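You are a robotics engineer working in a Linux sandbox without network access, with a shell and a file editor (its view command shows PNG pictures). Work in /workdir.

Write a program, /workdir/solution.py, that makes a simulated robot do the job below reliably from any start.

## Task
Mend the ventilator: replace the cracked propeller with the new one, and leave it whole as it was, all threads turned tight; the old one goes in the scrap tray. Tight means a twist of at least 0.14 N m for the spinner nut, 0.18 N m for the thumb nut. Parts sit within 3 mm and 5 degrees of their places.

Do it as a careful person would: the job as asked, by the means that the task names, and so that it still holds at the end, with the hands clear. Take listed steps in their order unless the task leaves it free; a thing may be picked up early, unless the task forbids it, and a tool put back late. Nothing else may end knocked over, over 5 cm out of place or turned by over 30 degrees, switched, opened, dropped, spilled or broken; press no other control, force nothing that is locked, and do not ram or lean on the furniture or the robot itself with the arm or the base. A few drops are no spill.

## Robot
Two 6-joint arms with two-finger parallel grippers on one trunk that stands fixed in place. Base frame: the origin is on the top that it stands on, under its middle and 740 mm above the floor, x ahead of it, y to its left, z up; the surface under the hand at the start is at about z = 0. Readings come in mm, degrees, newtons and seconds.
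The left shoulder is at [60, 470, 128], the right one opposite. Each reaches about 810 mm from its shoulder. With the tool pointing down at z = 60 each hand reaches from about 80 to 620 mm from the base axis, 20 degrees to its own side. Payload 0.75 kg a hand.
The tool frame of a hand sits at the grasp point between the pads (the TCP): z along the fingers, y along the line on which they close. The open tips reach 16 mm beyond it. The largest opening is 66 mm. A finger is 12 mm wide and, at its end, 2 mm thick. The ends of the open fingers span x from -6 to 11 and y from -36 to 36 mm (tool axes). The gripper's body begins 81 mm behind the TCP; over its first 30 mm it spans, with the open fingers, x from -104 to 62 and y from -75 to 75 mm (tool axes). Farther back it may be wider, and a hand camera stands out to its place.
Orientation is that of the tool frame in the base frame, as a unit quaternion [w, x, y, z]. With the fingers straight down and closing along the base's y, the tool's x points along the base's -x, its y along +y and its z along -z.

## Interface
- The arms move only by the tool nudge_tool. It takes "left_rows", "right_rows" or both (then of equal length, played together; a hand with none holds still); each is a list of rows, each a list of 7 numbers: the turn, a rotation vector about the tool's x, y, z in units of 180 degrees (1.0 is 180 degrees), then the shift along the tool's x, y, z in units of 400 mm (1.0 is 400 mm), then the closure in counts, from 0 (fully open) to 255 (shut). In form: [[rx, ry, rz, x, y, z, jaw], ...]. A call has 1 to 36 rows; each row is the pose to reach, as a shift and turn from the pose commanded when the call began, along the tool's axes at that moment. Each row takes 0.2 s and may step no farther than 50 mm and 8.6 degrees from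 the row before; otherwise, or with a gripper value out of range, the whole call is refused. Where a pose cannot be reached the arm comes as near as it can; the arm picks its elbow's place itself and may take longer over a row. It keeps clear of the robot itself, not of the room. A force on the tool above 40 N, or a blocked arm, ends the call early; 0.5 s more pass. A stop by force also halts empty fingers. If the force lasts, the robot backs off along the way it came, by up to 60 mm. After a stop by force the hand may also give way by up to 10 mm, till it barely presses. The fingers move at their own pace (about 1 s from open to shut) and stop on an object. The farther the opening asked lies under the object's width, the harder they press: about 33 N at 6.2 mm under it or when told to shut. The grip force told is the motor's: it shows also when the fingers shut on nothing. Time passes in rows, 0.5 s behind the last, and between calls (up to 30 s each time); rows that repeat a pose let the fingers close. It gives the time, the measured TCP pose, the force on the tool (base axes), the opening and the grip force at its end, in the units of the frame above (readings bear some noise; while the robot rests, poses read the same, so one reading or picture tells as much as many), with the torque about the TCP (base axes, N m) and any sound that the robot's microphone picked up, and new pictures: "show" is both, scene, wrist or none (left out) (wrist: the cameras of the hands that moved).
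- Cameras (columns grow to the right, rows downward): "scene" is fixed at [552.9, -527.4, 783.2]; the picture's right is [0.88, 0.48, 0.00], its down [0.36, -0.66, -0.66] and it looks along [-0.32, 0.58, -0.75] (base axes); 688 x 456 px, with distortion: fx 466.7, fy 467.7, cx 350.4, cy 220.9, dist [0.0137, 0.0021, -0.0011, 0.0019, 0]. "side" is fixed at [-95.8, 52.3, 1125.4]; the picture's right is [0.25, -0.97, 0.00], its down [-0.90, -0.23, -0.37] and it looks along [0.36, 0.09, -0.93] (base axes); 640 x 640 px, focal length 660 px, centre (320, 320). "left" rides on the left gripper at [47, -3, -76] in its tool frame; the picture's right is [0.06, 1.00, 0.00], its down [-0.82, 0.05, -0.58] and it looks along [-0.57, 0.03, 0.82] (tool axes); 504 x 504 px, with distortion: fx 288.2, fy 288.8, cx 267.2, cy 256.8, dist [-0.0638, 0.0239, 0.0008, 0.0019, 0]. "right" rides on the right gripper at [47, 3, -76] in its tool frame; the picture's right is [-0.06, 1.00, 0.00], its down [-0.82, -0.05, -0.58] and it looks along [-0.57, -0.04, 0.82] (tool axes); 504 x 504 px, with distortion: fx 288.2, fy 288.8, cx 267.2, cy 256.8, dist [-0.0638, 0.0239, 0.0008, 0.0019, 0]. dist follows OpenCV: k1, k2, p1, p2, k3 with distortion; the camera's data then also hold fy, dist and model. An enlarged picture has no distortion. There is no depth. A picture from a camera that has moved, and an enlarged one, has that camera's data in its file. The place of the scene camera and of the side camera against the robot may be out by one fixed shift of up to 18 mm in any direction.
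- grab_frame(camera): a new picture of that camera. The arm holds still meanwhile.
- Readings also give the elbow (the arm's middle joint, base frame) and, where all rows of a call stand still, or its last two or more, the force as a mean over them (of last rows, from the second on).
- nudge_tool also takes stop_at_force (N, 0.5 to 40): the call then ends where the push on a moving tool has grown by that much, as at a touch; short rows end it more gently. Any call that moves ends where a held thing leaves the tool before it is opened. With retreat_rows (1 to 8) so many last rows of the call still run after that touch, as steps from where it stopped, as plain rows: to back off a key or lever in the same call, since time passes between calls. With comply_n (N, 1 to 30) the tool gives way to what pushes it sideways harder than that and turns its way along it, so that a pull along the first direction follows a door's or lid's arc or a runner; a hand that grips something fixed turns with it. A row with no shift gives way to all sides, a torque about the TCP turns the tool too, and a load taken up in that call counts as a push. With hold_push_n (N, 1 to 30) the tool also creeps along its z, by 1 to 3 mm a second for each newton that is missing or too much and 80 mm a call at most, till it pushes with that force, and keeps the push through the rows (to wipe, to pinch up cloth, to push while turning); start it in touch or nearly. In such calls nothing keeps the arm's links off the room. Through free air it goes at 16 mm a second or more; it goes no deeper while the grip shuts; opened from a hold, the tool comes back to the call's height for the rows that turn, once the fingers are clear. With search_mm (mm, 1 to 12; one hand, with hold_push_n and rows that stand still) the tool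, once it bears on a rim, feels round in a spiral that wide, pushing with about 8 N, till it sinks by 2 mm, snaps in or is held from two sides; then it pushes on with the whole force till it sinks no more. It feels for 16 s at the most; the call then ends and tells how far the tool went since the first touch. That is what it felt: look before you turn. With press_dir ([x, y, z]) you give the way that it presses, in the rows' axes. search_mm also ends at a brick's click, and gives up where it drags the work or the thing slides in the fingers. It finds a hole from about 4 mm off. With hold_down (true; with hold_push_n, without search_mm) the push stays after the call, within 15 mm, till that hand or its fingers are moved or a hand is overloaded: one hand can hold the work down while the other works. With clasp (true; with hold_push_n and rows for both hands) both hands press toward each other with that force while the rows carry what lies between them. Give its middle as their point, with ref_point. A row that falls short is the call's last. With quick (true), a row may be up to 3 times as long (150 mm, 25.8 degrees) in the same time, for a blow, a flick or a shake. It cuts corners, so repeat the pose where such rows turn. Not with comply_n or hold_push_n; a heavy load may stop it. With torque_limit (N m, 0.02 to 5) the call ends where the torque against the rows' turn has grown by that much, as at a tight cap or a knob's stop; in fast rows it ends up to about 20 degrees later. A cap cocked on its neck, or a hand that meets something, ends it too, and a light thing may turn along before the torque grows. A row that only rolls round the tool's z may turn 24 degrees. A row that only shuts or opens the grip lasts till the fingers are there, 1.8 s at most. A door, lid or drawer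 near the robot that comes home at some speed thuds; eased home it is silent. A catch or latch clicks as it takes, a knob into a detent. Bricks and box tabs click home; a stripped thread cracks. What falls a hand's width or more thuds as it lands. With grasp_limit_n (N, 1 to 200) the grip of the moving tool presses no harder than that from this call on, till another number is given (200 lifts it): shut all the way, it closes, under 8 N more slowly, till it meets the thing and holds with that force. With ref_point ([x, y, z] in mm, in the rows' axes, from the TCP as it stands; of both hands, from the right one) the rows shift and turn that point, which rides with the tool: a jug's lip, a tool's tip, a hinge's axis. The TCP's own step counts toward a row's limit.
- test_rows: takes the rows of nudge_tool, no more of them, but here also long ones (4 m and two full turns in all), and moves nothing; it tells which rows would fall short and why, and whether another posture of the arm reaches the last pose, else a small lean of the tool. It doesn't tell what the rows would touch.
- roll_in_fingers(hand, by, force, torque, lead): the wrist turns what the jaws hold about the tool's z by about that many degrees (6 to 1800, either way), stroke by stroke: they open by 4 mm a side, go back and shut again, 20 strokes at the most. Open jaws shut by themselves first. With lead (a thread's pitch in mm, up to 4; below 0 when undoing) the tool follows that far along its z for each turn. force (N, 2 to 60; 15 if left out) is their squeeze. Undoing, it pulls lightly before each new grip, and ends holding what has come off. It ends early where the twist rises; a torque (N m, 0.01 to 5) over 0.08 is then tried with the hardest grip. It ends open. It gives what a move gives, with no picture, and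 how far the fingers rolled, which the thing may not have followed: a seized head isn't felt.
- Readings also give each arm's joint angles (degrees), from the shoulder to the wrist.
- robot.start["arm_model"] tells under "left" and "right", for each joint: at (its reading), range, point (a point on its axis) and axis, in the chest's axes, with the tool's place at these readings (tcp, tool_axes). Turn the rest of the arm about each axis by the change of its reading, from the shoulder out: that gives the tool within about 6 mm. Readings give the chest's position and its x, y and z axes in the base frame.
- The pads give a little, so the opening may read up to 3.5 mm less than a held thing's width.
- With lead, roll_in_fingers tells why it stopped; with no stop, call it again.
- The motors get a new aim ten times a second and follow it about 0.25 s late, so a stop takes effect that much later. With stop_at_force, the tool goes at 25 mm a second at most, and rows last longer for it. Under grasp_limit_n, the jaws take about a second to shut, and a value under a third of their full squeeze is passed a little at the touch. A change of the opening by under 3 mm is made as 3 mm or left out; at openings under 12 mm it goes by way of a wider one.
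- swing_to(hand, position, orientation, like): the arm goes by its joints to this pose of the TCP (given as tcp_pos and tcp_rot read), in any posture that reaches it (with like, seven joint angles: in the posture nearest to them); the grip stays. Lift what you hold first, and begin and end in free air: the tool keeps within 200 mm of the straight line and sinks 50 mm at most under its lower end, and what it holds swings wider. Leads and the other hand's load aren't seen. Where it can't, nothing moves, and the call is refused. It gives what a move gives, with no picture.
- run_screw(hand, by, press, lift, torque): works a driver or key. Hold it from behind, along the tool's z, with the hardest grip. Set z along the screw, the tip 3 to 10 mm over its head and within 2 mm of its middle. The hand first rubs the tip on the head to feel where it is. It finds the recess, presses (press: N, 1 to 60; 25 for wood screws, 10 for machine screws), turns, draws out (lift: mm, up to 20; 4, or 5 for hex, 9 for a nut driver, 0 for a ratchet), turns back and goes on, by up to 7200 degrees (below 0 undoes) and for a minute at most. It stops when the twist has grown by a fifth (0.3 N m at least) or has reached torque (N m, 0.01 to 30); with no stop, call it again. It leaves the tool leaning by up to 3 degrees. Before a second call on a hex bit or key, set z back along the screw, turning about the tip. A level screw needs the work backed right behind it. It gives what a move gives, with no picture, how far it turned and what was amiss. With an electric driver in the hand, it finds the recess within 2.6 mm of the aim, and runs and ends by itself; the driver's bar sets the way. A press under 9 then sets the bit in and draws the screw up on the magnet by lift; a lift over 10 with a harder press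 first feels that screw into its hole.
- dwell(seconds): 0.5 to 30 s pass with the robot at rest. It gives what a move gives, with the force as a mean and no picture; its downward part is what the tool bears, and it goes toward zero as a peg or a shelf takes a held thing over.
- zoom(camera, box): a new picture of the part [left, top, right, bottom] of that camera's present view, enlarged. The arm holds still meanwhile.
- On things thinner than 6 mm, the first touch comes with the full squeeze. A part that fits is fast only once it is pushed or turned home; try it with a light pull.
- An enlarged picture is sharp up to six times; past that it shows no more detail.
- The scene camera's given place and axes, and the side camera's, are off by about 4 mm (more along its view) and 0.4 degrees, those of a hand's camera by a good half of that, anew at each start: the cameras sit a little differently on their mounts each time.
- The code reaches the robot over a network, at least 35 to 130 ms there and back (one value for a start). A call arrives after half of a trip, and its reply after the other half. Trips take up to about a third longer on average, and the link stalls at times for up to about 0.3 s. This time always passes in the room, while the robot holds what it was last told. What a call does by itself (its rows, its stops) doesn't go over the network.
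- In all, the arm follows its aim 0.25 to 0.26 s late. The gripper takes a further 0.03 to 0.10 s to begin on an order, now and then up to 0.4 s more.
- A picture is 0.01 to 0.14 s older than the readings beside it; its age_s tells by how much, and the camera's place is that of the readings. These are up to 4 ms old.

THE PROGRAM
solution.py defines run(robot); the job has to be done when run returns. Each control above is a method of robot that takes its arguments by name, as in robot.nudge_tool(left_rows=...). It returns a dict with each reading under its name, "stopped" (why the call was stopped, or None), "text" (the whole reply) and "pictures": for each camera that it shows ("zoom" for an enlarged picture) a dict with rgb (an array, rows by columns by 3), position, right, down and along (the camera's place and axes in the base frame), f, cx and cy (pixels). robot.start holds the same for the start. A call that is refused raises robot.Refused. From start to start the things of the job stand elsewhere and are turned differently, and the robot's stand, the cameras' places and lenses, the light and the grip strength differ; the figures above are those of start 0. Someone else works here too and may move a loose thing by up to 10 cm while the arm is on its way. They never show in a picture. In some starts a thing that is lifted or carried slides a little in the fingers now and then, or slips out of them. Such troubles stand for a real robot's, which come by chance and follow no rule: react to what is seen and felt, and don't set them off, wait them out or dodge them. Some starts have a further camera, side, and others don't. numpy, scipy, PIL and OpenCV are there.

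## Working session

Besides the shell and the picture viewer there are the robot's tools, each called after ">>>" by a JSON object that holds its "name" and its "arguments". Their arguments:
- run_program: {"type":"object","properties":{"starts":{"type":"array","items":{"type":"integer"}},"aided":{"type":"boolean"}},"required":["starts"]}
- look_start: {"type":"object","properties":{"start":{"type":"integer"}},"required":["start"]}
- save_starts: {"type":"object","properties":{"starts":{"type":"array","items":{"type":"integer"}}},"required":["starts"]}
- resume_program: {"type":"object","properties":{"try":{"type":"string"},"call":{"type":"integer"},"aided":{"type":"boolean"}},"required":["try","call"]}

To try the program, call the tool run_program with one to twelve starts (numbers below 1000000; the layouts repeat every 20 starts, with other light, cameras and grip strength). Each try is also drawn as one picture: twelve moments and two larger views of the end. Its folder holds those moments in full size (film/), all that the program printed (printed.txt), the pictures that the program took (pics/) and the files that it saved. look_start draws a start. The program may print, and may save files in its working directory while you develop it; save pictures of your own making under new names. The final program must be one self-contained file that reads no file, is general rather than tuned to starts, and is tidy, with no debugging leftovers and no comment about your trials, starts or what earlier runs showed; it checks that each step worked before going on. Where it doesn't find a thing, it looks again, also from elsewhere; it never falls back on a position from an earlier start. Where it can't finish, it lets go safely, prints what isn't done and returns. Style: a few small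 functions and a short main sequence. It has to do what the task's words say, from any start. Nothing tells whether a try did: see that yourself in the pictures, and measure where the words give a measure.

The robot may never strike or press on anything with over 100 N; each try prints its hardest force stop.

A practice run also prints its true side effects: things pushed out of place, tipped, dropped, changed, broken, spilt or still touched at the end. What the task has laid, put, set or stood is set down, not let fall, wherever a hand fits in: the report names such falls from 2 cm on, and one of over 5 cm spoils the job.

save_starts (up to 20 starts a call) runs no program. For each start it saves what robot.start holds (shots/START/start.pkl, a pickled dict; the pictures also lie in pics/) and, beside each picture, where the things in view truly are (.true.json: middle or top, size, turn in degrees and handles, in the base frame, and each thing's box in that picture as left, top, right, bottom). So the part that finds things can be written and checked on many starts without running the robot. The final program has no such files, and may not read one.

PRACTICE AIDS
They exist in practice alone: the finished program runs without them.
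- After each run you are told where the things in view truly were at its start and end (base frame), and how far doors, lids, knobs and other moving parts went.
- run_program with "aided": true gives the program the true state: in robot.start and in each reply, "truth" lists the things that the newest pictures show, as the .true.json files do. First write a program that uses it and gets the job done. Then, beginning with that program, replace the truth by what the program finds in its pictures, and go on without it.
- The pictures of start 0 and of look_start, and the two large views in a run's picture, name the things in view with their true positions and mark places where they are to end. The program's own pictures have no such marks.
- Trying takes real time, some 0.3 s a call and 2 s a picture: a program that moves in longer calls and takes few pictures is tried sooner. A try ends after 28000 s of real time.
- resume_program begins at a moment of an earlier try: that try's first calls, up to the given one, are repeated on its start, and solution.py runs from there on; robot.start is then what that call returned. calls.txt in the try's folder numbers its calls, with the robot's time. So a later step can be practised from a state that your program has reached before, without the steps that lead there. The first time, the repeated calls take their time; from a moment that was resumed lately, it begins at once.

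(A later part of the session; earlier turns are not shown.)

```bash
cd /workdir && for s in 4 8 1 13; do echo == $s; grep -E "fit #|find #|error|CHECK|TROUBLE|>>" runs/023_start$s/printed.txt | grep -v "FINGERS NONE" | uniq | cut -c1-190 | head -42; done
```

```text
== 4
CHECKPOINT survey call 0
   fit #0 FINGERS [-2.08 -0.61  2.52] rot [ 0.  0. -0.] moved [-2.08 -0.61  2.52] hits 56 0.82
   fit #1 FINGERS [0.54 0.89 0.93] rot [-0.  0.  0.] moved [0.54 0.89 0.93] hits 67 0.99
   find #2 PANEL [233.52  49.98  86.39] rot [ 0.74 -2.92  6.15] moved [-16.48 -10.02   1.39] hits 394 0.98 truth [207.0, 50.0] foot 85.0 tilt 0 yaw -90.0
  l error [ 0.    0.12  0.09  3.18  0.02 -0.  ] thing [213.24  42.93  85.  ]
   find #3 PANEL [209.47  52.08  85.39] rot [-0.41  0.19  5.01] moved [65.95 15.39  0.39] hits 366 0.93 truth [207.0, 50.0] foot 85.0 tilt 0 yaw -90.0
  l error [ 0.    0.15  0.19  2.95  0.28 -0.  ] thing [210.43  54.19  85.  ]
CHECKPOINT remove_thumb_nut call 8
   fit #4 PANEL [210.47  58.55  84.92] rot [-0.04  0.13  5.09] moved [ 0.04  4.36 -0.08] hits 378 0.91 truth [207.0, 50.0] foot 85.0 tilt 0 yaw -90.0
  l error [ 0.11  1.02 -1.01  2.82  0.66  0.05] thing [210.43  54.19  85.  ]
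   fit #5 PANEL [211.46  51.26  84.93] rot [ 0.02 -0.02  4.93] moved [ 1.02 -2.93 -0.07] hits 319 0.87 truth [207.0, 50.0] foot 85.0 tilt 0 yaw -90.0
  l error [ 0.2   0.46 -0.22  2.84  0.4   0.21] thing [210.43  54.19  85.  ]
   fit #6 THUMB_NUT [129.33 227.93  24.45] rot [  -0.13   -0.31 -106.67] moved [-0.9   0.31 -0.48] hits 44 0.85 truth [136.0, 234.0] foot 24.0 tilt 1 yaw -34.0
CHECKPOINT remove_panel call 67
   fit #7 PANEL NONE truth [208.0, 50.0] foot 85.0 tilt 0 yaw -90.0
   find #8 PANEL [211.74  46.69  84.54] rot [ 0.12 -0.22  4.93] moved [ 1.3  -7.5  -0.46] hits 297 0.93 truth [208.0, 50.0] foot 85.0 tilt 0 yaw -90.0
  l error [-0.05 -1.1   1.92  3.08 -0.25  0.02] thing [210.43  54.19  85.  ]
   fit #9 PANEL [209.64  51.4   85.18] rot [0.13 0.   5.09] moved [-0.79 -2.79  0.18] hits 237 0.88 truth [208.0, 50.0] foot 85.0 tilt 0 yaw -90.0
  l error [-0.28 -1.68  2.82  3.12 -0.69 -0.31] thing [210.43  54.19  85.  ]
TROUBLE the left arm was stopped: stopped in row 14 (left hand): the held thing left the tool; the commanded pose is now the measured one
CHECKPOINT trouble call 80
   fit #11 PANEL NONE truth [-61.0, 192.0] foot 4.0 tilt 3 yaw -90.0
   fit #12 PANEL NONE truth [-61.0, 232.0] foot 12.0 tilt 2 yaw -90.0
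TROUBLE there is no room to set the louvre panel down
CHECKPOINT trouble call 89
== 8
CHECKPOINT survey call 0
   fit #0 FINGERS [ 1.73 -0.33 -1.96] rot [ 0.  0. -0.] moved [ 1.73 -0.33 -1.96] hits 67 0.99
   fit #1 FINGERS [-1.6  -0.56 -1.74] rot [-0.  0.  0.] moved [-1.6  -0.56 -1.74] hits 56 0.82
   find #2 PANEL [398.16  37.67  70.97] rot [-0.45  4.88 -5.13] moved [148.16 -22.33 -14.03] hits 411 0.91 truth [407.0, 50.0] foot 85.0 tilt 0 yaw -90.0
  l error [ 0.    0.53 -0.28 -4.92 -1.74  0.04] thing [434.71  42.64  85.  ]
   find #3 PANEL [437.14  51.6   84.51] rot [-0.31 -0.1  -3.41] moved [72.29  4.65 -0.49] hits 358 0.91 truth [407.0, 50.0] foot 85.0 tilt 0 yaw -90.0
  l error [ 0.    0.41 -0.21 -5.02 -1.39  0.04] thing [436.37  53.72  85.  ]
CHECKPOINT remove_thumb_nut call 8
   fit #4 PANEL [434.98  50.14  85.41] rot [ 0.03 -0.02 -3.53] moved [-1.39 -3.58  0.41] hits 362 0.90 truth [407.0, 50.0] foot 85.0 tilt 0 yaw -90.0
  l error [-0.36 -0.07  0.63 -4.98 -1.76 -0.19] thing [436.37  53.72  85.  ]
   fit #5 PANEL [436.98  55.92  85.2 ] rot [ 0.03 -0.05 -3.38] moved [0.62 2.2  0.2 ] hits 326 0.89 truth [407.0, 50.0] foot 85.0 tilt 0 yaw -90.0
  l error [-0.19  0.26  0.1  -4.93 -1.57 -0.04] thing [436.37  53.72  85.  ]
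   fit #6 THUMB_NUT [381.32 236.06  25.64] rot [  -0.06   -0.18 -142.02] moved [-0.4  -0.33 -0.08] hits 47 0.89 truth [371.0, 223.0] foot 26.0 tilt 0 yaw -65.0
CHECKPOINT remove_panel call 66
   fit #7 PANEL NONE truth [407.0, 50.0] foot 85.0 tilt 0 yaw -90.0
   find #8 PANEL [437.09  60.87  84.53] rot [ 0.07  0.03 -3.3 ] moved [ 0.72  7.14 -0.47] hits 284 0.87 truth [407.0, 50.0] foot 85.0 tilt 0 yaw -90.0
  l error [ 0.33  2.15 -3.44 -4.91 -0.03  0.38] thing [436.36  53.73  85.  ]
   fit #9 PANEL [435.79  56.63  84.5 ] rot [-0.03 -0.11 -3.46] moved [-0.57  2.9  -0.5 ] hits 241 0.85 truth [407.0, 50.0] foot 85.0 tilt 0 yaw -90.0
  l error [ 0.46  3.78 -6.63 -4.85  1.55  0.58] thing [436.35  53.74  84.99]
   fit #10 PANEL [173.34 197.14  29.92] rot [-1.01 -0.09 -3.48] moved [ 0.42 -1.14  1.45] hits 103 0.92 truth [142.0, 220.0] foot 15.0 tilt 1 yaw -90.0
TROUBLE the left arm was stopped: stopped in row 10 (left hand): the force on the tool passed its limit at 46 N (the readings are from after the stop); the commanded pose is now the measured
CHECKPOINT trouble call 83
   fit #12 PANEL [168.42 201.89  23.36] rot [ 1.29  0.89 -3.4 ] moved [-0.29  0.44  0.75] hits 101 0.93 truth [138.0, 225.0] foot 7.0 tilt 2 yaw -90.0
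TROUBLE the left arm was stopped: stopped in row 8 (left hand): the force on the tool passed its limit at 46 N (the readings are from after the stop); the commanded pose is now the measured 
CHECKPOINT trouble call 87
== 1
CHECKPOINT survey call 0
   fit #0 FINGERS [ 4.44 -0.29  0.1 ] rot [-0. -0. -0.] moved [ 4.44 -0.29  0.1 ] hits 68 1.00
   fit #1 FINGERS [-0.31 -0.76  1.9 ] rot [ 0.  0. -0.] moved [-0.31 -0.76  1.9 ] hits 68 1.00
   find #2 PANEL [413.82 103.45  80.69] rot [ 0.25  1.66 -0.68] moved [163.82  43.45  -4.31] hits 374 0.85 truth [407.0, 100.0] foot 85.0 tilt 0 yaw -90.0
  l error [ 0.    0.27 -0.16 -1.54 -0.95  0.01] thing [425.72 102.06  85.  ]
   find #3 PANEL [426.   103.46  84.5 ] rot [ 0.1   0.14 -0.08] moved [70.27  1.18 -0.5 ] hits 355 0.90 truth [407.0, 100.0] foot 85.0 tilt 0 yaw -90.0
  l error [ 0.    0.27 -0.21 -1.59 -1.06  0.01] thing [426.72 102.95  85.  ]
CHECKPOINT remove_thumb_nut call 8
   fit #4 PANEL [426.95 102.68  85.06] rot [ 0.02 -0.05 -0.12] moved [ 0.23 -0.28  0.06] hits 358 0.89 truth [407.0, 100.0] foot 85.0 tilt 0 yaw -90.0
  l error [-0.02  0.22 -0.15 -1.53 -1.06  0.03] thing [426.72 102.95  85.  ]
   fit #5 PANEL [426.94 103.22  85.  ] rot [-0.07  0.06 -0.01] moved [ 0.21  0.26 -0.  ] hits 324 0.88 truth [407.0, 100.0] foot 85.0 tilt 0 yaw -90.0
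  l error [ 0.06  0.24 -0.16 -1.62 -1.05  0.06] thing [426.72 102.95  85.  ]
   fit #6 THUMB_NUT [360.92 283.35  25.22] rot [  -0.28   -0.07 -140.56] moved [-0.31 -0.24 -0.11] hits 53 1.00 truth [356.0, 280.0] foot 25.0 tilt 2 yaw -69.0
CHECKPOINT remove_panel call 64
   fit #7 PANEL [426.33 103.86  84.8 ] rot [ 0.08  0.04 -0.13] moved [-0.4  0.9 -0.2] hits 296 0.90 truth [407.0, 100.0] foot 85.0 tilt 0 yaw -90.0
  l error [ 0.08  0.38 -0.42 -1.59 -1.01  0.13] thing [426.72 102.95  85.  ]
   fit #8 PANEL [426.8  103.06  85.18] rot [-0.11 -0.06 -0.08] moved [0.07 0.11 0.18] hits 246 0.87 truth [407.0, 100.0] foot 85.0 tilt 0 yaw -90.0
  l error [ 0.11  0.52 -0.64 -1.62 -0.82  0.16] thing [426.72 102.95  85.  ]
   fit #9 PANEL [162.77 199.03  26.34] rot [-0.21  0.1  -0.01] moved [ 0.07 -0.3  -0.19] hits 117 0.94 truth [144.0, 199.0] foot 24.0 tilt 0 yaw -90.0
CHECKPOINT remove_spinner call 81
   fit #10 HOUSING [426.8  101.27  -1.29] rot [ 0.08 -0.   -0.12] moved [ 0.08 -1.68 -1.29] hits 216 1.00
  l error [-0.03  0.14 -0.34 -1.58 -0.81  0.06] thing [426.72 102.95   0.  ]
   fit #11 HOUSING [427.45 103.37   0.4 ] rot [-0.02 -0.09 -0.06] moved [0.73 0.42 0.4 ] hits 198 0.95
  l error [ 0.03  0.21 -0.39 -1.52 -0.76  0.09] thing [426.72 102.95  -0.  ]
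   fit #12 HOUSING [425.95 104.12  -0.07] rot [ 0.02 -0.05 -0.13] moved [-0.77  1.17 -0.07] hits 140 1.00
  l error [ 0.03  0.57 -1.01 -1.47 -0.48  0.14] thing [426.72 102.95  -0.  ]
   fit #13 HOUSING [427.02 103.13   0.  ] rot [-0.06  0.01 -0.12] moved [0.29 0.18 0.  ] hits 99 1.00
  l error [ 0.09  0.6  -1.06 -1.52 -0.43  0.26] thing [426.72 102.95  -0.  ]
   fit #14 SPINNER [436.11 281.52  28.65] rot [   0.11   -0.61 -151.43] moved [-1.11 -0.28  0.11] hits 41 0.98 truth [429.0, 279.0] foot 28.0 tilt 1 yaw -76.0
CHECKPOINT scrap_propeller call 149
   find #15 TRAY [ 536.27 -146.71    1.15] rot [-1.73 -4.8  -0.42] moved [49.87 -9.59  1.15] hits 96 0.92 truth [520.0, -150.0] foot 0.0 tilt 0 yaw -90.0
  r error [ 0.   -0.77  0.74  4.4   2.76 -0.05] thing [ 500.54 -135.79    0.  ]
   fit #16 HOUSING NONE
   find #17 HOUSING [395.25 108.94  -1.74] rot [-0.01  0.01  0.14] moved [-31.48   5.98  -1.74] hits 84 0.83
TROUBLE the ventilator cannot be made out
CHECKPOINT trouble call 156
   find #19 TRAY [ 501.26 -135.37    0.3 ] rot [ 0.17 -0.02  0.59] moved [14.86  1.76  0.3 ] hits 99 0.95 truth [520.0, -150.0] foot 0.0 tilt 0 yaw -90.0
  r error [ 0.   -0.77  0.78  4.28  2.84 -0.05] thing [ 501.17 -136.52   -0.  ]
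   fit #20 HOUSING NONE
   find #21 HOUSING [395.38 107.45  -2.2 ] rot [-0.13 -0.11  0.34] moved [-31.34   4.49  -2.2 ] hits 89 0.84
TROUBLE the ventilator cannot be made out
CHECKPOINT trouble call 165
== 13
CHECKPOINT survey call 0
   fit #0 FINGERS [-0.56  0.54 -0.47] rot [ 0.  0. -0.] moved [-0.56  0.54 -0.47] hits 68 1.00
   fit #1 FINGERS [-1.2  0.8  0.7] rot [ 0. -0. -0.] moved [-1.2  0.8  0.7] hits 68 1.00
   find #2 PANEL [332.25  -7.12  90.47] rot [ 0.46 -3.53 -1.71] moved [ 82.25 -67.12   5.47] hits 336 0.92 truth [307.0, 0.0] foot 85.0 tilt 0 yaw -90.0
  l error [ 0.   -0.17  0.21  3.63  0.89 -0.03] thing [305.86 -11.17  85.  ]
   find #3 PANEL [307.9  -10.82  85.13] rot [-0.08  0.02 -3.04] moved [71.94 -3.24  0.13] hits 350 0.89 truth [307.0, 0.0] foot 85.0 tilt 0 yaw -90.0
  l error [ 0.   -0.16  0.23  3.59  0.93 -0.03] thing [308.04 -10.45  85.  ]
CHECKPOINT remove_thumb_nut call 8
   fit #4 PANEL [307.76 -11.48  84.96] rot [-0.06  0.01 -3.05] moved [-0.29 -1.04 -0.04] hits 349 0.87 truth [307.0, 0.0] foot 85.0 tilt 0 yaw -90.0
  l error [-0.05 -0.31  0.47  3.57  0.9  -0.07] thing [308.04 -10.45  85.  ]
   fit #5 PANEL [308.12  -9.79  85.21] rot [ 0.01 -0.09 -3.05] moved [0.08 0.66 0.21] hits 317 0.86 truth [307.0, 0.0] foot 85.0 tilt 0 yaw -90.0
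  l error [-0.06 -0.15  0.2   3.66  1.02 -0.08] thing [308.04 -10.45  85.  ]
   fit #6 THUMB_NUT [253.51 172.75  26.28] rot [  -0.08   -0.5  -124.68] moved [ 0.22  0.07 -0.56] hits 52 0.98 truth [263.0, 178.0] foot 26.0 tilt 1 yaw -70.0
CHECKPOINT remove_panel call 69
   fit #7 PANEL [308.28  -8.    84.66] rot [ 0.1   0.03 -3.01] moved [ 0.23  2.45 -0.34] hits 295 0.90 truth [308.0, 0.0] foot 85.0 tilt 0 yaw -90.0
  l error [ 0.06  0.38 -0.8   3.67  1.38  0.02] thing [308.04 -10.45  85.  ]
   fit #8 PANEL [307.87  -9.56  85.13] rot [-0.05 -0.08 -3.02] moved [-0.17  0.89  0.13] hits 250 0.86 truth [308.0, 0.0] foot 85.0 tilt 0 yaw -90.0
  l error [ 0.06  0.79 -1.51  3.72  1.76  0.01] thing [308.04 -10.45  85.  ]
   fit #9 PANEL [ 44.72 199.35  25.23] rot [ 0.01  0.6  -2.45] moved [-0.28  0.23 -0.25] hits 105 0.88 truth [41.0, 208.0] foot 21.0 tilt 1 yaw -89.0
CHECKPOINT remove_spinner call 87
   fit #10 HOUSING [307.59 -15.92  -1.01] rot [-0.06  0.11 -3.02] moved [-0.45 -5.47 -1.01] hits 213 0.99
  l error [-0.05 -0.38  0.24  3.6   1.22 -0.12] thing [308.04 -10.45   0.  ]
   fit #11 HOUSING [308.39  -9.39   0.06] rot [ 0.05 -0.02 -3.05] moved [0.34 1.06 0.06] hits 198 0.94
  l error [-0.   -0.22 -0.02  3.63  1.28 -0.06] thing [308.04 -10.45  -0.  ]
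   fit #12 HOUSING [307.55  -7.95   0.29] rot [-0.02 -0.18 -3.15] moved [-0.49  2.5   0.29] hits 136 0.98
  l error [-0.04  0.7  -1.59  3.79  2.03  0.03] thing [308.04 -10.45  -0.  ]
   fit #13 HOUSING [308.33  -9.53  -0.2 ] rot [ 0.04  0.04 -2.91] moved [ 0.29  0.92 -0.2 ] hits 88 0.95
  l error [ 0.04  0.81 -1.83  3.77  2.1  -0.02] thing [308.04 -10.45  -0.  ]
   fit #14 SPINNER [326.   171.29  25.74] rot [  -0.     -0.12 -135.02] moved [-1.11 -0.28  0.64] hits 40 0.95 truth [332.0, 184.0] foot 24.0 tilt 2 yaw -51.0
CHECKPOINT scrap_propeller call 157
   find #15 TRAY [ 415.58 -243.17   -0.17] rot [ 1.43 -0.3  -2.65] moved [60.33 10.12 -0.17] hits 98 0.93 truth [420.0, -250.0] foot 0.0 tilt 0 yaw -90.0
  r error [ 0.   -0.18 -0.01 -0.95  1.3   0.01] thing [ 412.35 -254.39   -0.  ]
   fit #16 HOUSING [318.26  -5.6   -0.8 ] rot [-0.08  0.58 -2.52] moved [10.22  4.85 -0.8 ] hits 108 0.81
  r error [ 1.15 -2.62  3.91 -1.43 -0.48  1.73] thing [308.04 -10.45   0.  ]
   fit #17 HOUSING [307.31  -7.65   1.46] rot [ 0.14  0.01 -3.11] moved [-0.73  2.8   1.46] hits 67 0.84
  r error [ 0.97 -2.94  4.74 -1.5  -0.89  1.5 ] thing [308.04 -10.45   0.  ]
   fit #18 OLD_PROPELLER NONE truth [418.0, -251.0] foot 34.0 tilt 1 yaw -117.0
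CHECKPOINT fit_propeller call 179
   find #19 NEW_PROPELLER [ 149.98 -218.55   -0.85] rot [-0.12  0.65 -2.79] moved [-20.02 -48.55  -0.85] hits 209 0.97 truth [156.0, -215.0] foot 0.0 tilt 0 yaw 114.0
  r error [ 0.   -0.28 -0.1  -1.53  1.17  0.  ] thing [ 154.46 -218.17    0.  ]
   find #20 NEW_PROPELLER [ 156.12 -219.18    0.12] rot [-0.11 -0.08 -3.13] moved [ 1.66 -1.    0.12] hits 201 0.90 truth [156.0, -215.0] foot 0.0 tilt 0 yaw 114.0
  r error [ 0.   -0.26 -0.09 -1.41  1.07  0.  ] thing [ 155.7  -218.58    0.  ]
```

```bash
cd /workdir; ls; ls dev; wc -l dev/*.py; cat dev/lib.py
```

```text
dev
pics
runs
shots
solution.py
start0
ba.py
base0.py
base1.py
dbg.py
e1.py
e10.py
e11.py
e12.py
e13.py
e14.py
e15.py
e2.py
e3.py
e4.py
e5.py
e6.py
e7.py
e8.py
e9.py
job.py
lib.py
lib_old.py
mk.sh
off.py
servo1.py
sheet.py
trk0.py
vis0.py
   16 dev/ba.py
   41 dev/base0.py
   62 dev/base1.py
  106 dev/dbg.py
   19 dev/e1.py
   35 dev/e10.py
   20 dev/e11.py
   38 dev/e12.py
   14 dev/e13.py
   19 dev/e14.py
   16 dev/e15.py
   17 dev/e2.py
   12 dev/e3.py
   20 dev/e4.py
   20 dev/e5.py
   10 dev/e6.py
   16 dev/e7.py
   26 dev/e8.py
   18 dev/e9.py
  300 dev/job.py
  448 dev/lib.py
  303 dev/lib_old.py
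   47 dev/off.py
   17 dev/servo1.py
   16 dev/sheet.py
   77 dev/trk0.py
   31 dev/vis0.py
 1764 total
"""Mends the ventilator: swaps the cracked propeller for the new one and closes it up again.

Lengths are in mm, angles in degrees. Things are found by fitting their edges to the hand cameras' pictures; the same
fits correct the arms' joint readings. The left hand works the nuts and the panel, the right hand the propellers.
"""
import cv2
import numpy as np
from scipy import ndimage
from scipy.optimize import least_squares
from scipy.spatial.transform import Rotation

UP = np.array([0.0, 0.0, 1.0])
DOWN = np.diag([-1.0, 1.0, -1.0])


class Trouble(Exception):
    """A step did not work out."""


# ---------------------------------------------------------------- geometry

def turn(rotvec):
    return Rotation.from_rotvec(rotvec, degrees=True).as_matrix()


def turn_of(R):
    return Rotation.from_matrix(R).as_rotvec(degrees=True)


def unit(v):
    return v / np.linalg.norm(v, axis=-1, keepdims=True)


def apart(a, b):
    """Distance between two points as seen from above."""
    return float(np.hypot(a[0] - b[0], a[1] - b[1]))


def raised(point, z):
    return np.array([point[0], point[1], z], float)


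class Pose:
    def __init__(self, p=(0, 0, 0), R=np.eye(3)):
        self.p, self.R = np.array(p, float), R

    def __call__(self, points):
        return np.asarray(points, float) @ self.R.T + self.p

    def __matmul__(self, other):
        return Pose(self(other.p), self.R @ other.R)

    def inverse(self):
        return Pose(-self.p @ self.R, self.R.T)

    def moved(self, shift=(0, 0, 0), rotvec=(0, 0, 0)):
        return Pose(self.p + shift, turn(rotvec) @ self.R)

    def levelled(self, z):
        return Pose(raised(self.p, z), turn(np.degrees(np.arctan2(self.R[1, 0], self.R[0, 0])) * UP))

    @property
    def tilt(self):
        return np.degrees(np.arccos(min(abs(self.R[2, 2]), 1)))


# ---------------------------------------------------------------- shapes
# An edge is sampled in rows of nine: the point, the edge's direction and the way to its brighter side.

def line(a, b, bright, n):
    a, b = np.array(a, float), np.array(b, float)
    t = (np.arange(n)[:, None] + 0.5) / n
    return np.c_[a + t * (b - a), np.tile(unit(b - a), (n, 1)), np.tile(bright, (n, 1))]


def rectangle(x0, x1, y, z, inside, n):
    return np.vstack([line((x0, -y, z), (x0, y, z), (inside, 0, 0), n), line((x1, -y, z), (x1, y, z), (-inside, 0, 0), n),
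                      line((x0, -y, z), (x1, -y, z), (0, inside, 0), n), line((x0, y, z), (x1, y, z), (0, -inside, 0), n)])


def circle(radius, z, inside, n):
    a = np.arange(n) * 2 * np.pi / n
    c, s, o = np.cos(a), np.sin(a), np.zeros(n)
    return np.c_[radius * c, radius * s, z + o, -s, c, o, -inside * c, -inside * s, o]


def propeller_edges():
    rim = np.array([(19.8, 6.4, 3.6), (39.2, 14.6, 3.9), (57.4, 25.1, 3.8), (60.3, 36.8, 5.8), (56.8, 47.2, 7.8),
                    (45.4, 59.0, 11.0), (30.7, 67.5, 14.4), (17.3, 68.8, 16.9), (6.8, 62.5, 18.9), (9.5, 53.2, 18.4),
                    (10.8, 43.6, 18.5), (10.4, 32.0, 18.4), (8.0, 20.1, 18.6)])
    blade = np.vstack([line(a, b, unit(np.cross(UP, b - a)), 3) for a, b in zip(rim, rim[1:])]).reshape(-1, 3)
    blades = [(blade @ turn(72 * k * UP).T).reshape(-1, 9) for k in range(5)]
    return np.vstack(blades + [circle(19, 32, 1, 40), circle(4.45, 32, -1, 16)])


class Shape:
    """Edges of a thing, the mix of red, green and blue in which they show, and boxes that hide some of them.

    The first `rounded` edges count only where they form the outline. The first `rough` ones lead a fit till it is close.
    """

    def __init__(self, edges, tint=(0.5, 0.3, 0.2), solids=(), rounded=0, rough=None, yaws=(0,), least=60):
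        self.edges, self.tint, self.solids, self.rounded = edges, tint, solids, rounded
        self.rough, self.yaws, self.least = rough or len(edges), yaws, least


FINGERS = Shape(np.vstack([edge for s in (-1, 1) for edge in (
    line((7.7, s * 32.9, 15.55), (-0.3, s * 32.9, 15.55), (0, -s, 0), 10),
    line((-2.37, s * 33.19, 12.55), (-11.72, s * 35.7, -14.45), (-1, 0, 0), 12),
    line((9.3, s * 35.63, 12.55), (14.34, s * 48.73, -14.45), (1, 0, 0), 12))]), least=45)
FINGER_OUTLINE = np.array([(-0.3, 0, 15.6), (7.7, 0, 15.6), (14.3, 15.7, -14.5), (17.5, 24, -31.5), (26.5, 36, -44.5),
                           (24, 70, -44.5), (-25, 70, -62), (-13, 4, -62), (-11.7, 2.7, -14.5)])
HOUSING = Shape(np.vstack([rectangle(-125, 100, 100, 85, 1, 40), circle(80, 85, -1, 90)]), least=50)
PANEL = Shape(np.vstack([rectangle(-127, 102, 102, 4, 1, 40), rectangle(-76, 76, 76, 20, 1, 25), rectangle(-72, 72, 72, 20, -1, 25)]
                        + [line((x + 2 * s, -70, 19.4), (x + 2 * s, 70, 19.4), (-s, 0, 0), 8)
                           for x in range(-54, 55, 18) for s in (-1, 1)]),
              solids=[((-73, -73, 4), (73, 73, 16)), ((-29, -8, 20), (29, 8, 41)), ((-121, -14, 4.5), (-93, 14, 26))],
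              rough=160, yaws=range(-30, 31, 5), least=70)
THUMB_NUT = Shape(np.vstack([circle(r, z, 1, 48) for r, z in ((13.1, 7), (13.1, 19.1), (12.55, 20))] + [circle(2.85, 20, -1, 16)]),
                  (0.5, 0, -1), rounded=144, least=22)
SPINNER = Shape(np.vstack([circle(r, z, 1, 48) for r, z in ((15.25, 0), (15.9, 3), (15.8, 17), (15, 21), (12.15, 25))]),
                (1.5, -1.2, 0), rounded=240, least=20)
BLADES = dict(edges=propeller_edges(), solids=[((-16, -16, 0), (16, 16, 31.5))], yaws=range(0, 72, 9), least=45)
NEW_PROPELLER = Shape(tint=(-0.8, 0, 1), **BLADES)
OLD_PROPELLER = Shape(tint=(1, 0, -1.4), **BLADES)
TRAY = Shape(rectangle(-90, 90, 90, 30, 1, 30), (1, -1, 0), yaws=range(-45, 45, 6), least=35)


def hidden(points, eye, solids):
    out, d = np.zeros(len(points), bool), eye - points + 1e-9
    for low, high in solids:
        t0, t1 = (np.array(low) - points) / d, (np.array(high) - points) / d
        enter, leave = np.minimum(t0, t1).max(1), np.maximum(t0, t1).min(1)
        out |= (leave > np.maximum(enter, 0.005)) & (enter < 1)
    return out


# ---------------------------------------------------------------- pictures
# How freely a fit may shift and turn a shape.
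FREE = (30, 30, 30, 30, 30, 30)
UPRIGHT = (30, 30, 30, 0.001, 0.001, 0.001)
STANDING = (30, 30, 0.001, 0.001, 0.001, 0.001)


def sample(image, uv):
    return ndimage.map_coordinates(image, [uv[..., 1], uv[..., 0]], order=1, mode='nearest')


class View:
    def __init__(self, picture):
        self.rgb = np.asarray(picture['rgb'])
        axes = np.array([picture['right'], picture['down'], picture['along']], float).T
        self.pose = Pose(picture['position'], Rotation.from_matrix(axes).as_matrix())
        self.f = np.array([picture['f'], picture.get('fy', picture['f'])], float)
        self.centre = np.array([picture['cx'], picture['cy']], float)
        self.dist = np.array(picture.get('dist', np.zeros(5)), float)
        self.size = np.array(self.rgb.shape[1::-1])
        self.clear = np.ones(self.rgb.shape[:2], np.uint8)

    def blank(self, outline):
        corners = [np.int32(self.project(outline).round())]
        cv2.polylines(cv2.fillPoly(self.clear, corners, 0), corners, True, 0, 6)

    def image(self, shape, blur):
        return cv2.GaussianBlur(self.rgb.astype(np.float32) @ np.float32(shape.tint), (0, 0), blur)

    def project(self, points):
        q = (points - self.pose.p) @ self.pose.R
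        depth = np.maximum(q[..., 2], 1.0)
        x, y = np.clip(q[..., 0] / depth, -2, 2), np.clip(q[..., 1] / depth, -2, 2)
        k1, k2, p1, p2, k3 = self.dist
        r2 = x * x + y * y
        g = 1 + r2 * (k1 + r2 * (k2 + r2 * k3))
        return np.stack([x * g + 2 * p1 * x * y + p2 * (r2 + 2 * x * x),
                         y * g + 2 * p2 * x * y + p1 * (r2 + 2 * y * y)], -1) * self.f + self.centre

    def trace(self, shape, pose):
        """The shape's edges in the picture: pixels, their directions along and across, and which of them can show."""
        points, ways, bright = np.split(shape.edges, 3, 1)
        uv = self.project(pose(points))
        along = unit(self.project(pose(points + 0.5 * ways)) - uv + 1e-9)
        across = along[:, ::-1] * [-1, 1]
        across *= np.sign(((self.project(pose(points + 0.5 * bright)) - uv) * across).sum(1, keepdims=True))
        shows = ~hidden(points, pose.inverse()(self.pose.p), shape.solids)
        if shape.rounded:
            shows[:shape.rounded] &= np.isin(np.arange(shape.rounded), cv2.convexHull(np.float32(uv), returnPoints=False))
        return uv, along, across, shows

    def match(self, shape, pose, reach, image):
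        """Looks across each edge for the nearest strong step in brightness."""
        uv, along, across, shows = self.trace(shape, pose)
        shows &= ((uv > 4) & (uv < self.size - 5)).all(1) & (sample(self.clear, uv) > 0)
        shows[shape.rough:] &= reach < 5
        s = np.arange(-reach - 1, reach + 1.1, 0.5)
        spots = uv[:, None] + across[:, None] * s[:, None]
        profile = np.mean([sample(image, spots + k * along[:, None]) for k in range(-2, 3)], 0)
        rise = profile[:, 2:] - profile[:, :-2]
        a, b, c, s = rise[:, :-2], rise[:, 1:-1], rise[:, 2:], s[2:-2]
        score = (b >= a) * (b > c) * (b > 3) * np.minimum(b, 25) * np.exp(-(s / reach) ** 2)
        best = np.arange(len(uv)), score.argmax(1)
        offset = s[best[1]] + 0.25 * (a - c)[best] / np.minimum((a - 2 * b + c)[best], -1e-6)
        return shows, shows & (score[best] > 0), uv + across * offset[:, None], across

    def fit(self, shape, start, slack=FREE, reaches=(10, 6, 4, 3, 2, 2)):
        """The pose near `start` at which the shape's edges lie on the picture's, or None."""
        image, pose, x = self.image(shape, 0.7), start, np.zeros(6)
        for reach in reaches:
            shows, found, uv, across = self.match(shape, pose, reach, image)

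            def misfit(x):
                off = self.project(start.moved(x[:3], x[3:])(shape.edges[found, :3])) - uv[found]
                return (off * across[found]).sum(1)

            def cost(x):
                r = misfit(x) * 5 / reach
                return np.r_[np.sign(r) * np.sqrt(np.log1p(r * r)) * reach / 5, x / slack]
            x = least_squares(cost, x, method='lm', max_nfev=100).x
            pose = start.moved(x[:3], x[3:])
        pose.hits = int((np.abs(misfit(x)) < (1.5 if shape.rounded else 0.8)).sum())
        pose.share = pose.hits / max(shows.sum(), 1)
        return pose if pose.hits >= shape.least and pose.share > 0.5 else None

    def search(self, shape, around, span):
        """The likeliest poses of the shape, slid and turned on its plane up to `span` from `around`."""
        blur = 1.5 if shape.rounded else 3
        soft = self.image(shape, blur)
        slope = np.dstack([cv2.Sobel(soft, cv2.CV_32F, 1, 0), cv2.Sobel(soft, cv2.CV_32F, 0, 1)]) / 8
        slope *= (self.clear / (np.linalg.norm(slope, axis=2) + 3))[..., None]
        slope[[0, -1]] = slope[:, [0, -1]] = 0
        steps = np.arange(-span, span + 1, 1.6 * blur * np.linalg.norm(around.p - self.pose.p) / self.f[0])
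        shifts = np.stack(np.meshgrid(steps, steps, [0]), -1).reshape(-1, 3)
        found = []
        for yaw in shape.yaws:
            pose = around.moved(rotvec=yaw * UP)
            _, _, across, shows = self.trace(shape, pose)
            score = np.zeros(len(shifts))
            for k in np.flatnonzero(shows)[::1 + shows.sum() // 90]:
                u, v = np.clip(self.project(pose(shape.edges[k, :3]) + shifts).round().astype(int), 0, self.size - 1).T
                score += np.maximum(slope[v, u] @ across[k], 0) ** 2
            for _ in range(2):
                best = score.argmax()
                found.append((score[best], pose.moved(shifts[best])))
                score[np.linalg.norm(shifts - shifts[best], axis=1) < 15] = 0
        return [pose for _, pose in sorted(found, key=lambda item: -item[0])[:4]]

    def find(self, shape, around, span):
        fits = [self.fit(shape, pose, STANDING, (5, 3, 2, 2)) if shape.rounded else self.fit(shape, pose, FREE, (14, 10, 6, 4, 3, 2, 2))
                for pose in self.search(shape, around, span)]
        fits = [pose for pose in fits if pose and pose.tilt < 10 and abs(pose.p[2] - around.p[2]) < 30]
        return max(fits, key=lambda pose: pose.hits * pose.share, default=None)


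# ---------------------------------------------------------------- arms

JOINTS = [0, 1, 3, 4, 5, 6]
STICTION = np.array([0.15, 1.0, 0.48, 0.2, 0.28, 0.2])
REACH = 580
WRIST = 200


class Hand:
    """One arm. Its true joint angles are the readings `q` plus `error`; they trail the commanded `aim` by `sag` and friction."""

    def __init__(self, robot, name):
        self.robot, self.name, self.jaw, self.load, self.held = robot, name, 0, None, None
        model, chest = robot.start['arm_model'][name], np.array(robot.start['chest position'])
        self.zero, self.range = np.array(model['at'])[JOINTS], np.array(model['range'])[JOINTS]
        self.pivots = np.array(model['point'])[JOINTS] + chest
        self.axes = unit(np.array(model['axis'])[JOINTS])
        self.home = Pose(model['tcp'] + chest, Rotation.from_matrix(np.array(model['tool_axes']).T).as_matrix())
        self.shoulder = raised(self.pivots[0], self.pivots[1, 2])
        self.sense = float(np.sign(self.axes[5] @ self.home.R[:, 2]))
        self.read(robot.start)
        self.aim, self.sag, self.error, self.stiction = self.q.copy(), np.zeros(6), np.zeros(6), STICTION.copy()
        self.mount = self.pose.inverse() @ View(robot.start['pictures'][name]).pose

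    def forward(self, q, tip=(0, 0, 0)):
        """The tool's pose, and how a degree of each joint shifts the point `tip` and turns the tool."""
        link, pivots, axes = Pose(), [], []
        for R, pivot, axis in zip(turn(self.axes * (q - self.zero)[:, None]), self.pivots, self.axes):
            pivots.append(link(pivot))
            axes.append(link.R @ axis)
            link = link @ Pose(pivot - R @ pivot, R)
        tool = link @ self.home
        return tool, np.vstack([np.radians(np.cross(axes, tool(tip) - pivots)).T, np.transpose(axes)])

    def solve(self, goal, q):
        """The readings near `q` at which the tool is truly at `goal`. A light pull keeps a straight wrist from flipping."""
        pull = np.diag([1e-4, 1e-4, 1e-4, 0.01, 1e-4, 1e-4])
        for _ in range(40):
            tool, J = self.forward(q + self.error)
            miss = np.r_[goal.p - tool.p, turn_of(goal.R @ tool.R.T)]
            step = np.linalg.solve(J.T @ J + pull, J.T @ miss - pull[3] * (q + self.error))
            q = q + step / max(1, np.abs(step).max() / 15)
            if np.abs(step).max() < 0.002 and np.abs(miss).max() < 3 and (self.range[:, 0] < q).all() and (q < self.range[:, 1]).all():
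                return q
        raise Trouble(f'the {self.name} arm cannot reach {goal.p.round()}')

    def stretch(self, pose):
        return np.linalg.norm(pose((0, 0, -WRIST)) - self.shoulder)

    def facing(self, point, lean=0, swing=0):
        """The tool turned away from the shoulder (and on by `swing`), its fingers leaning outward."""
        out = point - self.shoulder
        return turn((np.degrees(np.arctan2(out[1], out[0])) + swing) * UP) @ turn((0, -lean, 0)) @ DOWN

    @property
    def pose(self):
        return self.forward(self.q + self.error)[0]

    @property
    def wrist(self):
        return self.q[5] * self.sense

    def read(self, reply):
        name = self.name
        self.reply, self.width, self.twist = reply, reply[name + '_width'], reply[name + '_moment'][2]
        self.force = np.array(reply[name + '_force'])
        q = np.array(reply[name + '_joint angles'])[JOINTS]
        tool, J = self.forward(q)
        self.q = q + np.linalg.solve(J[:3].T @ J[:3] + 3 * np.eye(6), J[:3].T @ (reply[name + '_tcp_pos'] - tool.p))
        return reply

    def send(self, rows, aim, **options):
        stopped = self.read(self.robot.nudge_tool(**{self.name + '_rows': rows}, **options))['stopped']
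        self.aim = self.q.copy() if stopped else aim
        if self.load and self.width < self.load.width - 6:
            part, self.load = self.load, None
            part.pose = (self.pose @ self.held).levelled(0)
            raise Trouble(f'the {part.name} slipped out of the fingers')
        if stopped and not options:
            raise Trouble(f'the {self.name} arm was stopped: {stopped}')
        return stopped

    def play(self, aims):
        for first in range(0, len(aims), 36):
            origin, part = self.forward(self.aim)[0].inverse(), aims[first:first + 36]
            steps = [origin @ self.forward(q)[0] for q in part]
            self.send([[*(turn_of(s.R) / 180).tolist(), *(s.p / 400).tolist(), self.jaw] for s in steps], part[-1])

    def move(self, goal, step=25, press=False, gain=0.4):
        """Goes straight to `goal`, leading each joint by its friction. With `press` the lead stays on."""
        here = self.pose
        shift, rotvec = goal.p - here.p, turn_of(goal.R @ here.R.T)
        n = int(np.ceil(max(np.linalg.norm(shift) / step, np.linalg.norm(rotvec) / 5, 1)))
        q, aims = self.q, []
        for k in np.arange(1, n + 1) / n:
            before, q = q, self.solve(here.moved(k * shift, k * rotvec), q)
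            way = np.clip((q - before) / 0.06, -1, 1)
            aims.append(q + self.sag + self.stiction * way)
        self.play([(self.aim + aims[0]) / 2] + aims + [aims[-1], aims[-1]] + ([] if press else [q + self.sag]))
        if not press:
            short = np.clip(q - self.q, -1, 1) * (0.7 if np.linalg.norm(shift) > 30 else gain)
            self.sag = self.sag + 0.7 * short
            self.stiction = np.clip(self.stiction + 0.3 * short * way, 0.5 * STICTION, 1.6 * STICTION)

    def travel(self, goal, height):
        """Up to `height`, across, and on to `goal`."""
        here = self.pose
        if apart(here.p, goal.p) > 15 and here.p[2] < height - 10:
            self.move(Pose(raised(here.p, height), here.R))
        if apart(here.p, goal.p) > 15 and goal.p[2] < height - 10:
            self.move(Pose(raised(goal.p, height), goal.R))
        self.move(goal)

    def trim(self, point, tip=(0, 0, 0), within=0.6):
        """Brings the tool's point `tip` over `point` with the two joints that stick least."""
        for _ in range(6):
            tool, J = self.forward(self.q + self.error, tip)
            if apart(point, tool(tip)) < within:
                break
            lever, step = J[:2, [0, 4]], np.zeros(6)
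            step[[0, 4]] = np.clip(np.linalg.solve(lever, (point - tool(tip))[:2]), -1.5, 1.5)
            step[[0, 4]] *= np.abs(step[[0, 4]]) * np.linalg.norm(lever, axis=0) > 0.5 * within
            q = self.q + step
            aim = q + self.sag + self.stiction * np.sign(step)
            self.play([aim, aim, q + self.sag])
            self.sag = self.sag + 0.4 * np.clip(q - self.q, -0.5, 0.5) * (step != 0)

    def settle(self, goal, tip=(0, 0, 0), within=0.6):
        for _ in range(3):
            self.move(goal, 8, gain=0.7)
            if abs(self.pose.p[2] - goal.p[2]) < 1.5 and apart(self.pose.p, goal.p) < 2.5:
                break
        self.trim(goal(tip), tip, within)

    def roll(self, degrees, step=23.5, **options):
        """Turns the tool about its fingers, clockwise as seen from the wrist."""
        n = int(np.ceil(abs(degrees) / step)) or 1
        angles = (degrees * np.arange(1, n + 1) / n + 180) % 360 - 180
        rows = [[0, 0, float(a) / 180, 0, 0, 0, self.jaw] for a in angles]
        return self.send(rows, self.aim + [0, 0, 0, 0, 0, degrees * self.sense], **options)

    def wind_to(self, angle, **options):
        return self.roll(angle - self.aim[5] * self.sense, **options)

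    def relax(self):
        self.play([self.q + self.sag])

    def open(self, width=66):
        self.load, self.jaw = None, int(round(255 * (1 - width / 66)))
        self.play([self.aim])

    def close(self, part):
        self.jaw = 255
        self.play([self.aim])
        if abs(self.width - part.width) > 4:
            raise Trouble(f'the fingers closed to {self.width} mm, not on the {part.name}')
        self.load, self.held = part, self.pose.inverse() @ part.pose

    def holding(self, point, R):
        """The tool's pose, turned much like `R`, that has the held part upright with its foot at `point`."""
        R = turn(np.degrees(np.cross(R @ self.held.R[:, 2], UP))) @ R
        return Pose(point - R @ self.held.p, R)

    def look(self):
        view = View(self.robot.grab_frame(camera=self.name)['pictures'][self.name])
        view.pose = self.pose @ self.mount
        for side in (-1, 1):
            view.blank(self.pose((FINGER_OUTLINE + (0, self.width / 2, 0)) * (1, side, 1)))
        return view

    def calibrate(self):
        """Measures where the camera sits from the open fingertips in its picture."""
        view = self.look()
        view.pose, view.clear = self.mount, np.ones_like(view.clear)
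        tips = None
        for reach in (4, 10, 20, 30):
            fit = view.fit(FINGERS, Pose(), UPRIGHT, (reach, 0.7 * reach, 8, 4, 2, 2))
            tips = fit if fit and (not tips or fit.hits > tips.hits) else tips
        if tips:
            self.mount = tips.inverse() @ self.mount
        return tips

    def correct(self, seen, known, rows=slice(6)):
        """Changes `error` as little as will bring what was `seen` to its `known` pose, and gives the pose it has then."""
        thing = self.pose.inverse() @ seen
        for _ in range(3):
            tool, J = self.forward(self.q + self.error, thing.p)
            miss = np.r_[known.p - tool(thing.p), turn_of(known.R @ (tool @ thing).R.T)][rows]
            self.error = self.error + J[rows].T @ np.linalg.solve(J[rows] @ J[rows].T + 0.02 * np.eye(len(miss)), miss)
        return self.pose @ thing

    def level_on(self, seen, z):
        """Corrects the arm by a thing that lies level at height `z`, and gives that thing's pose."""
        return self.correct(seen, seen.levelled(z), slice(2, 5)).levelled(z)
```

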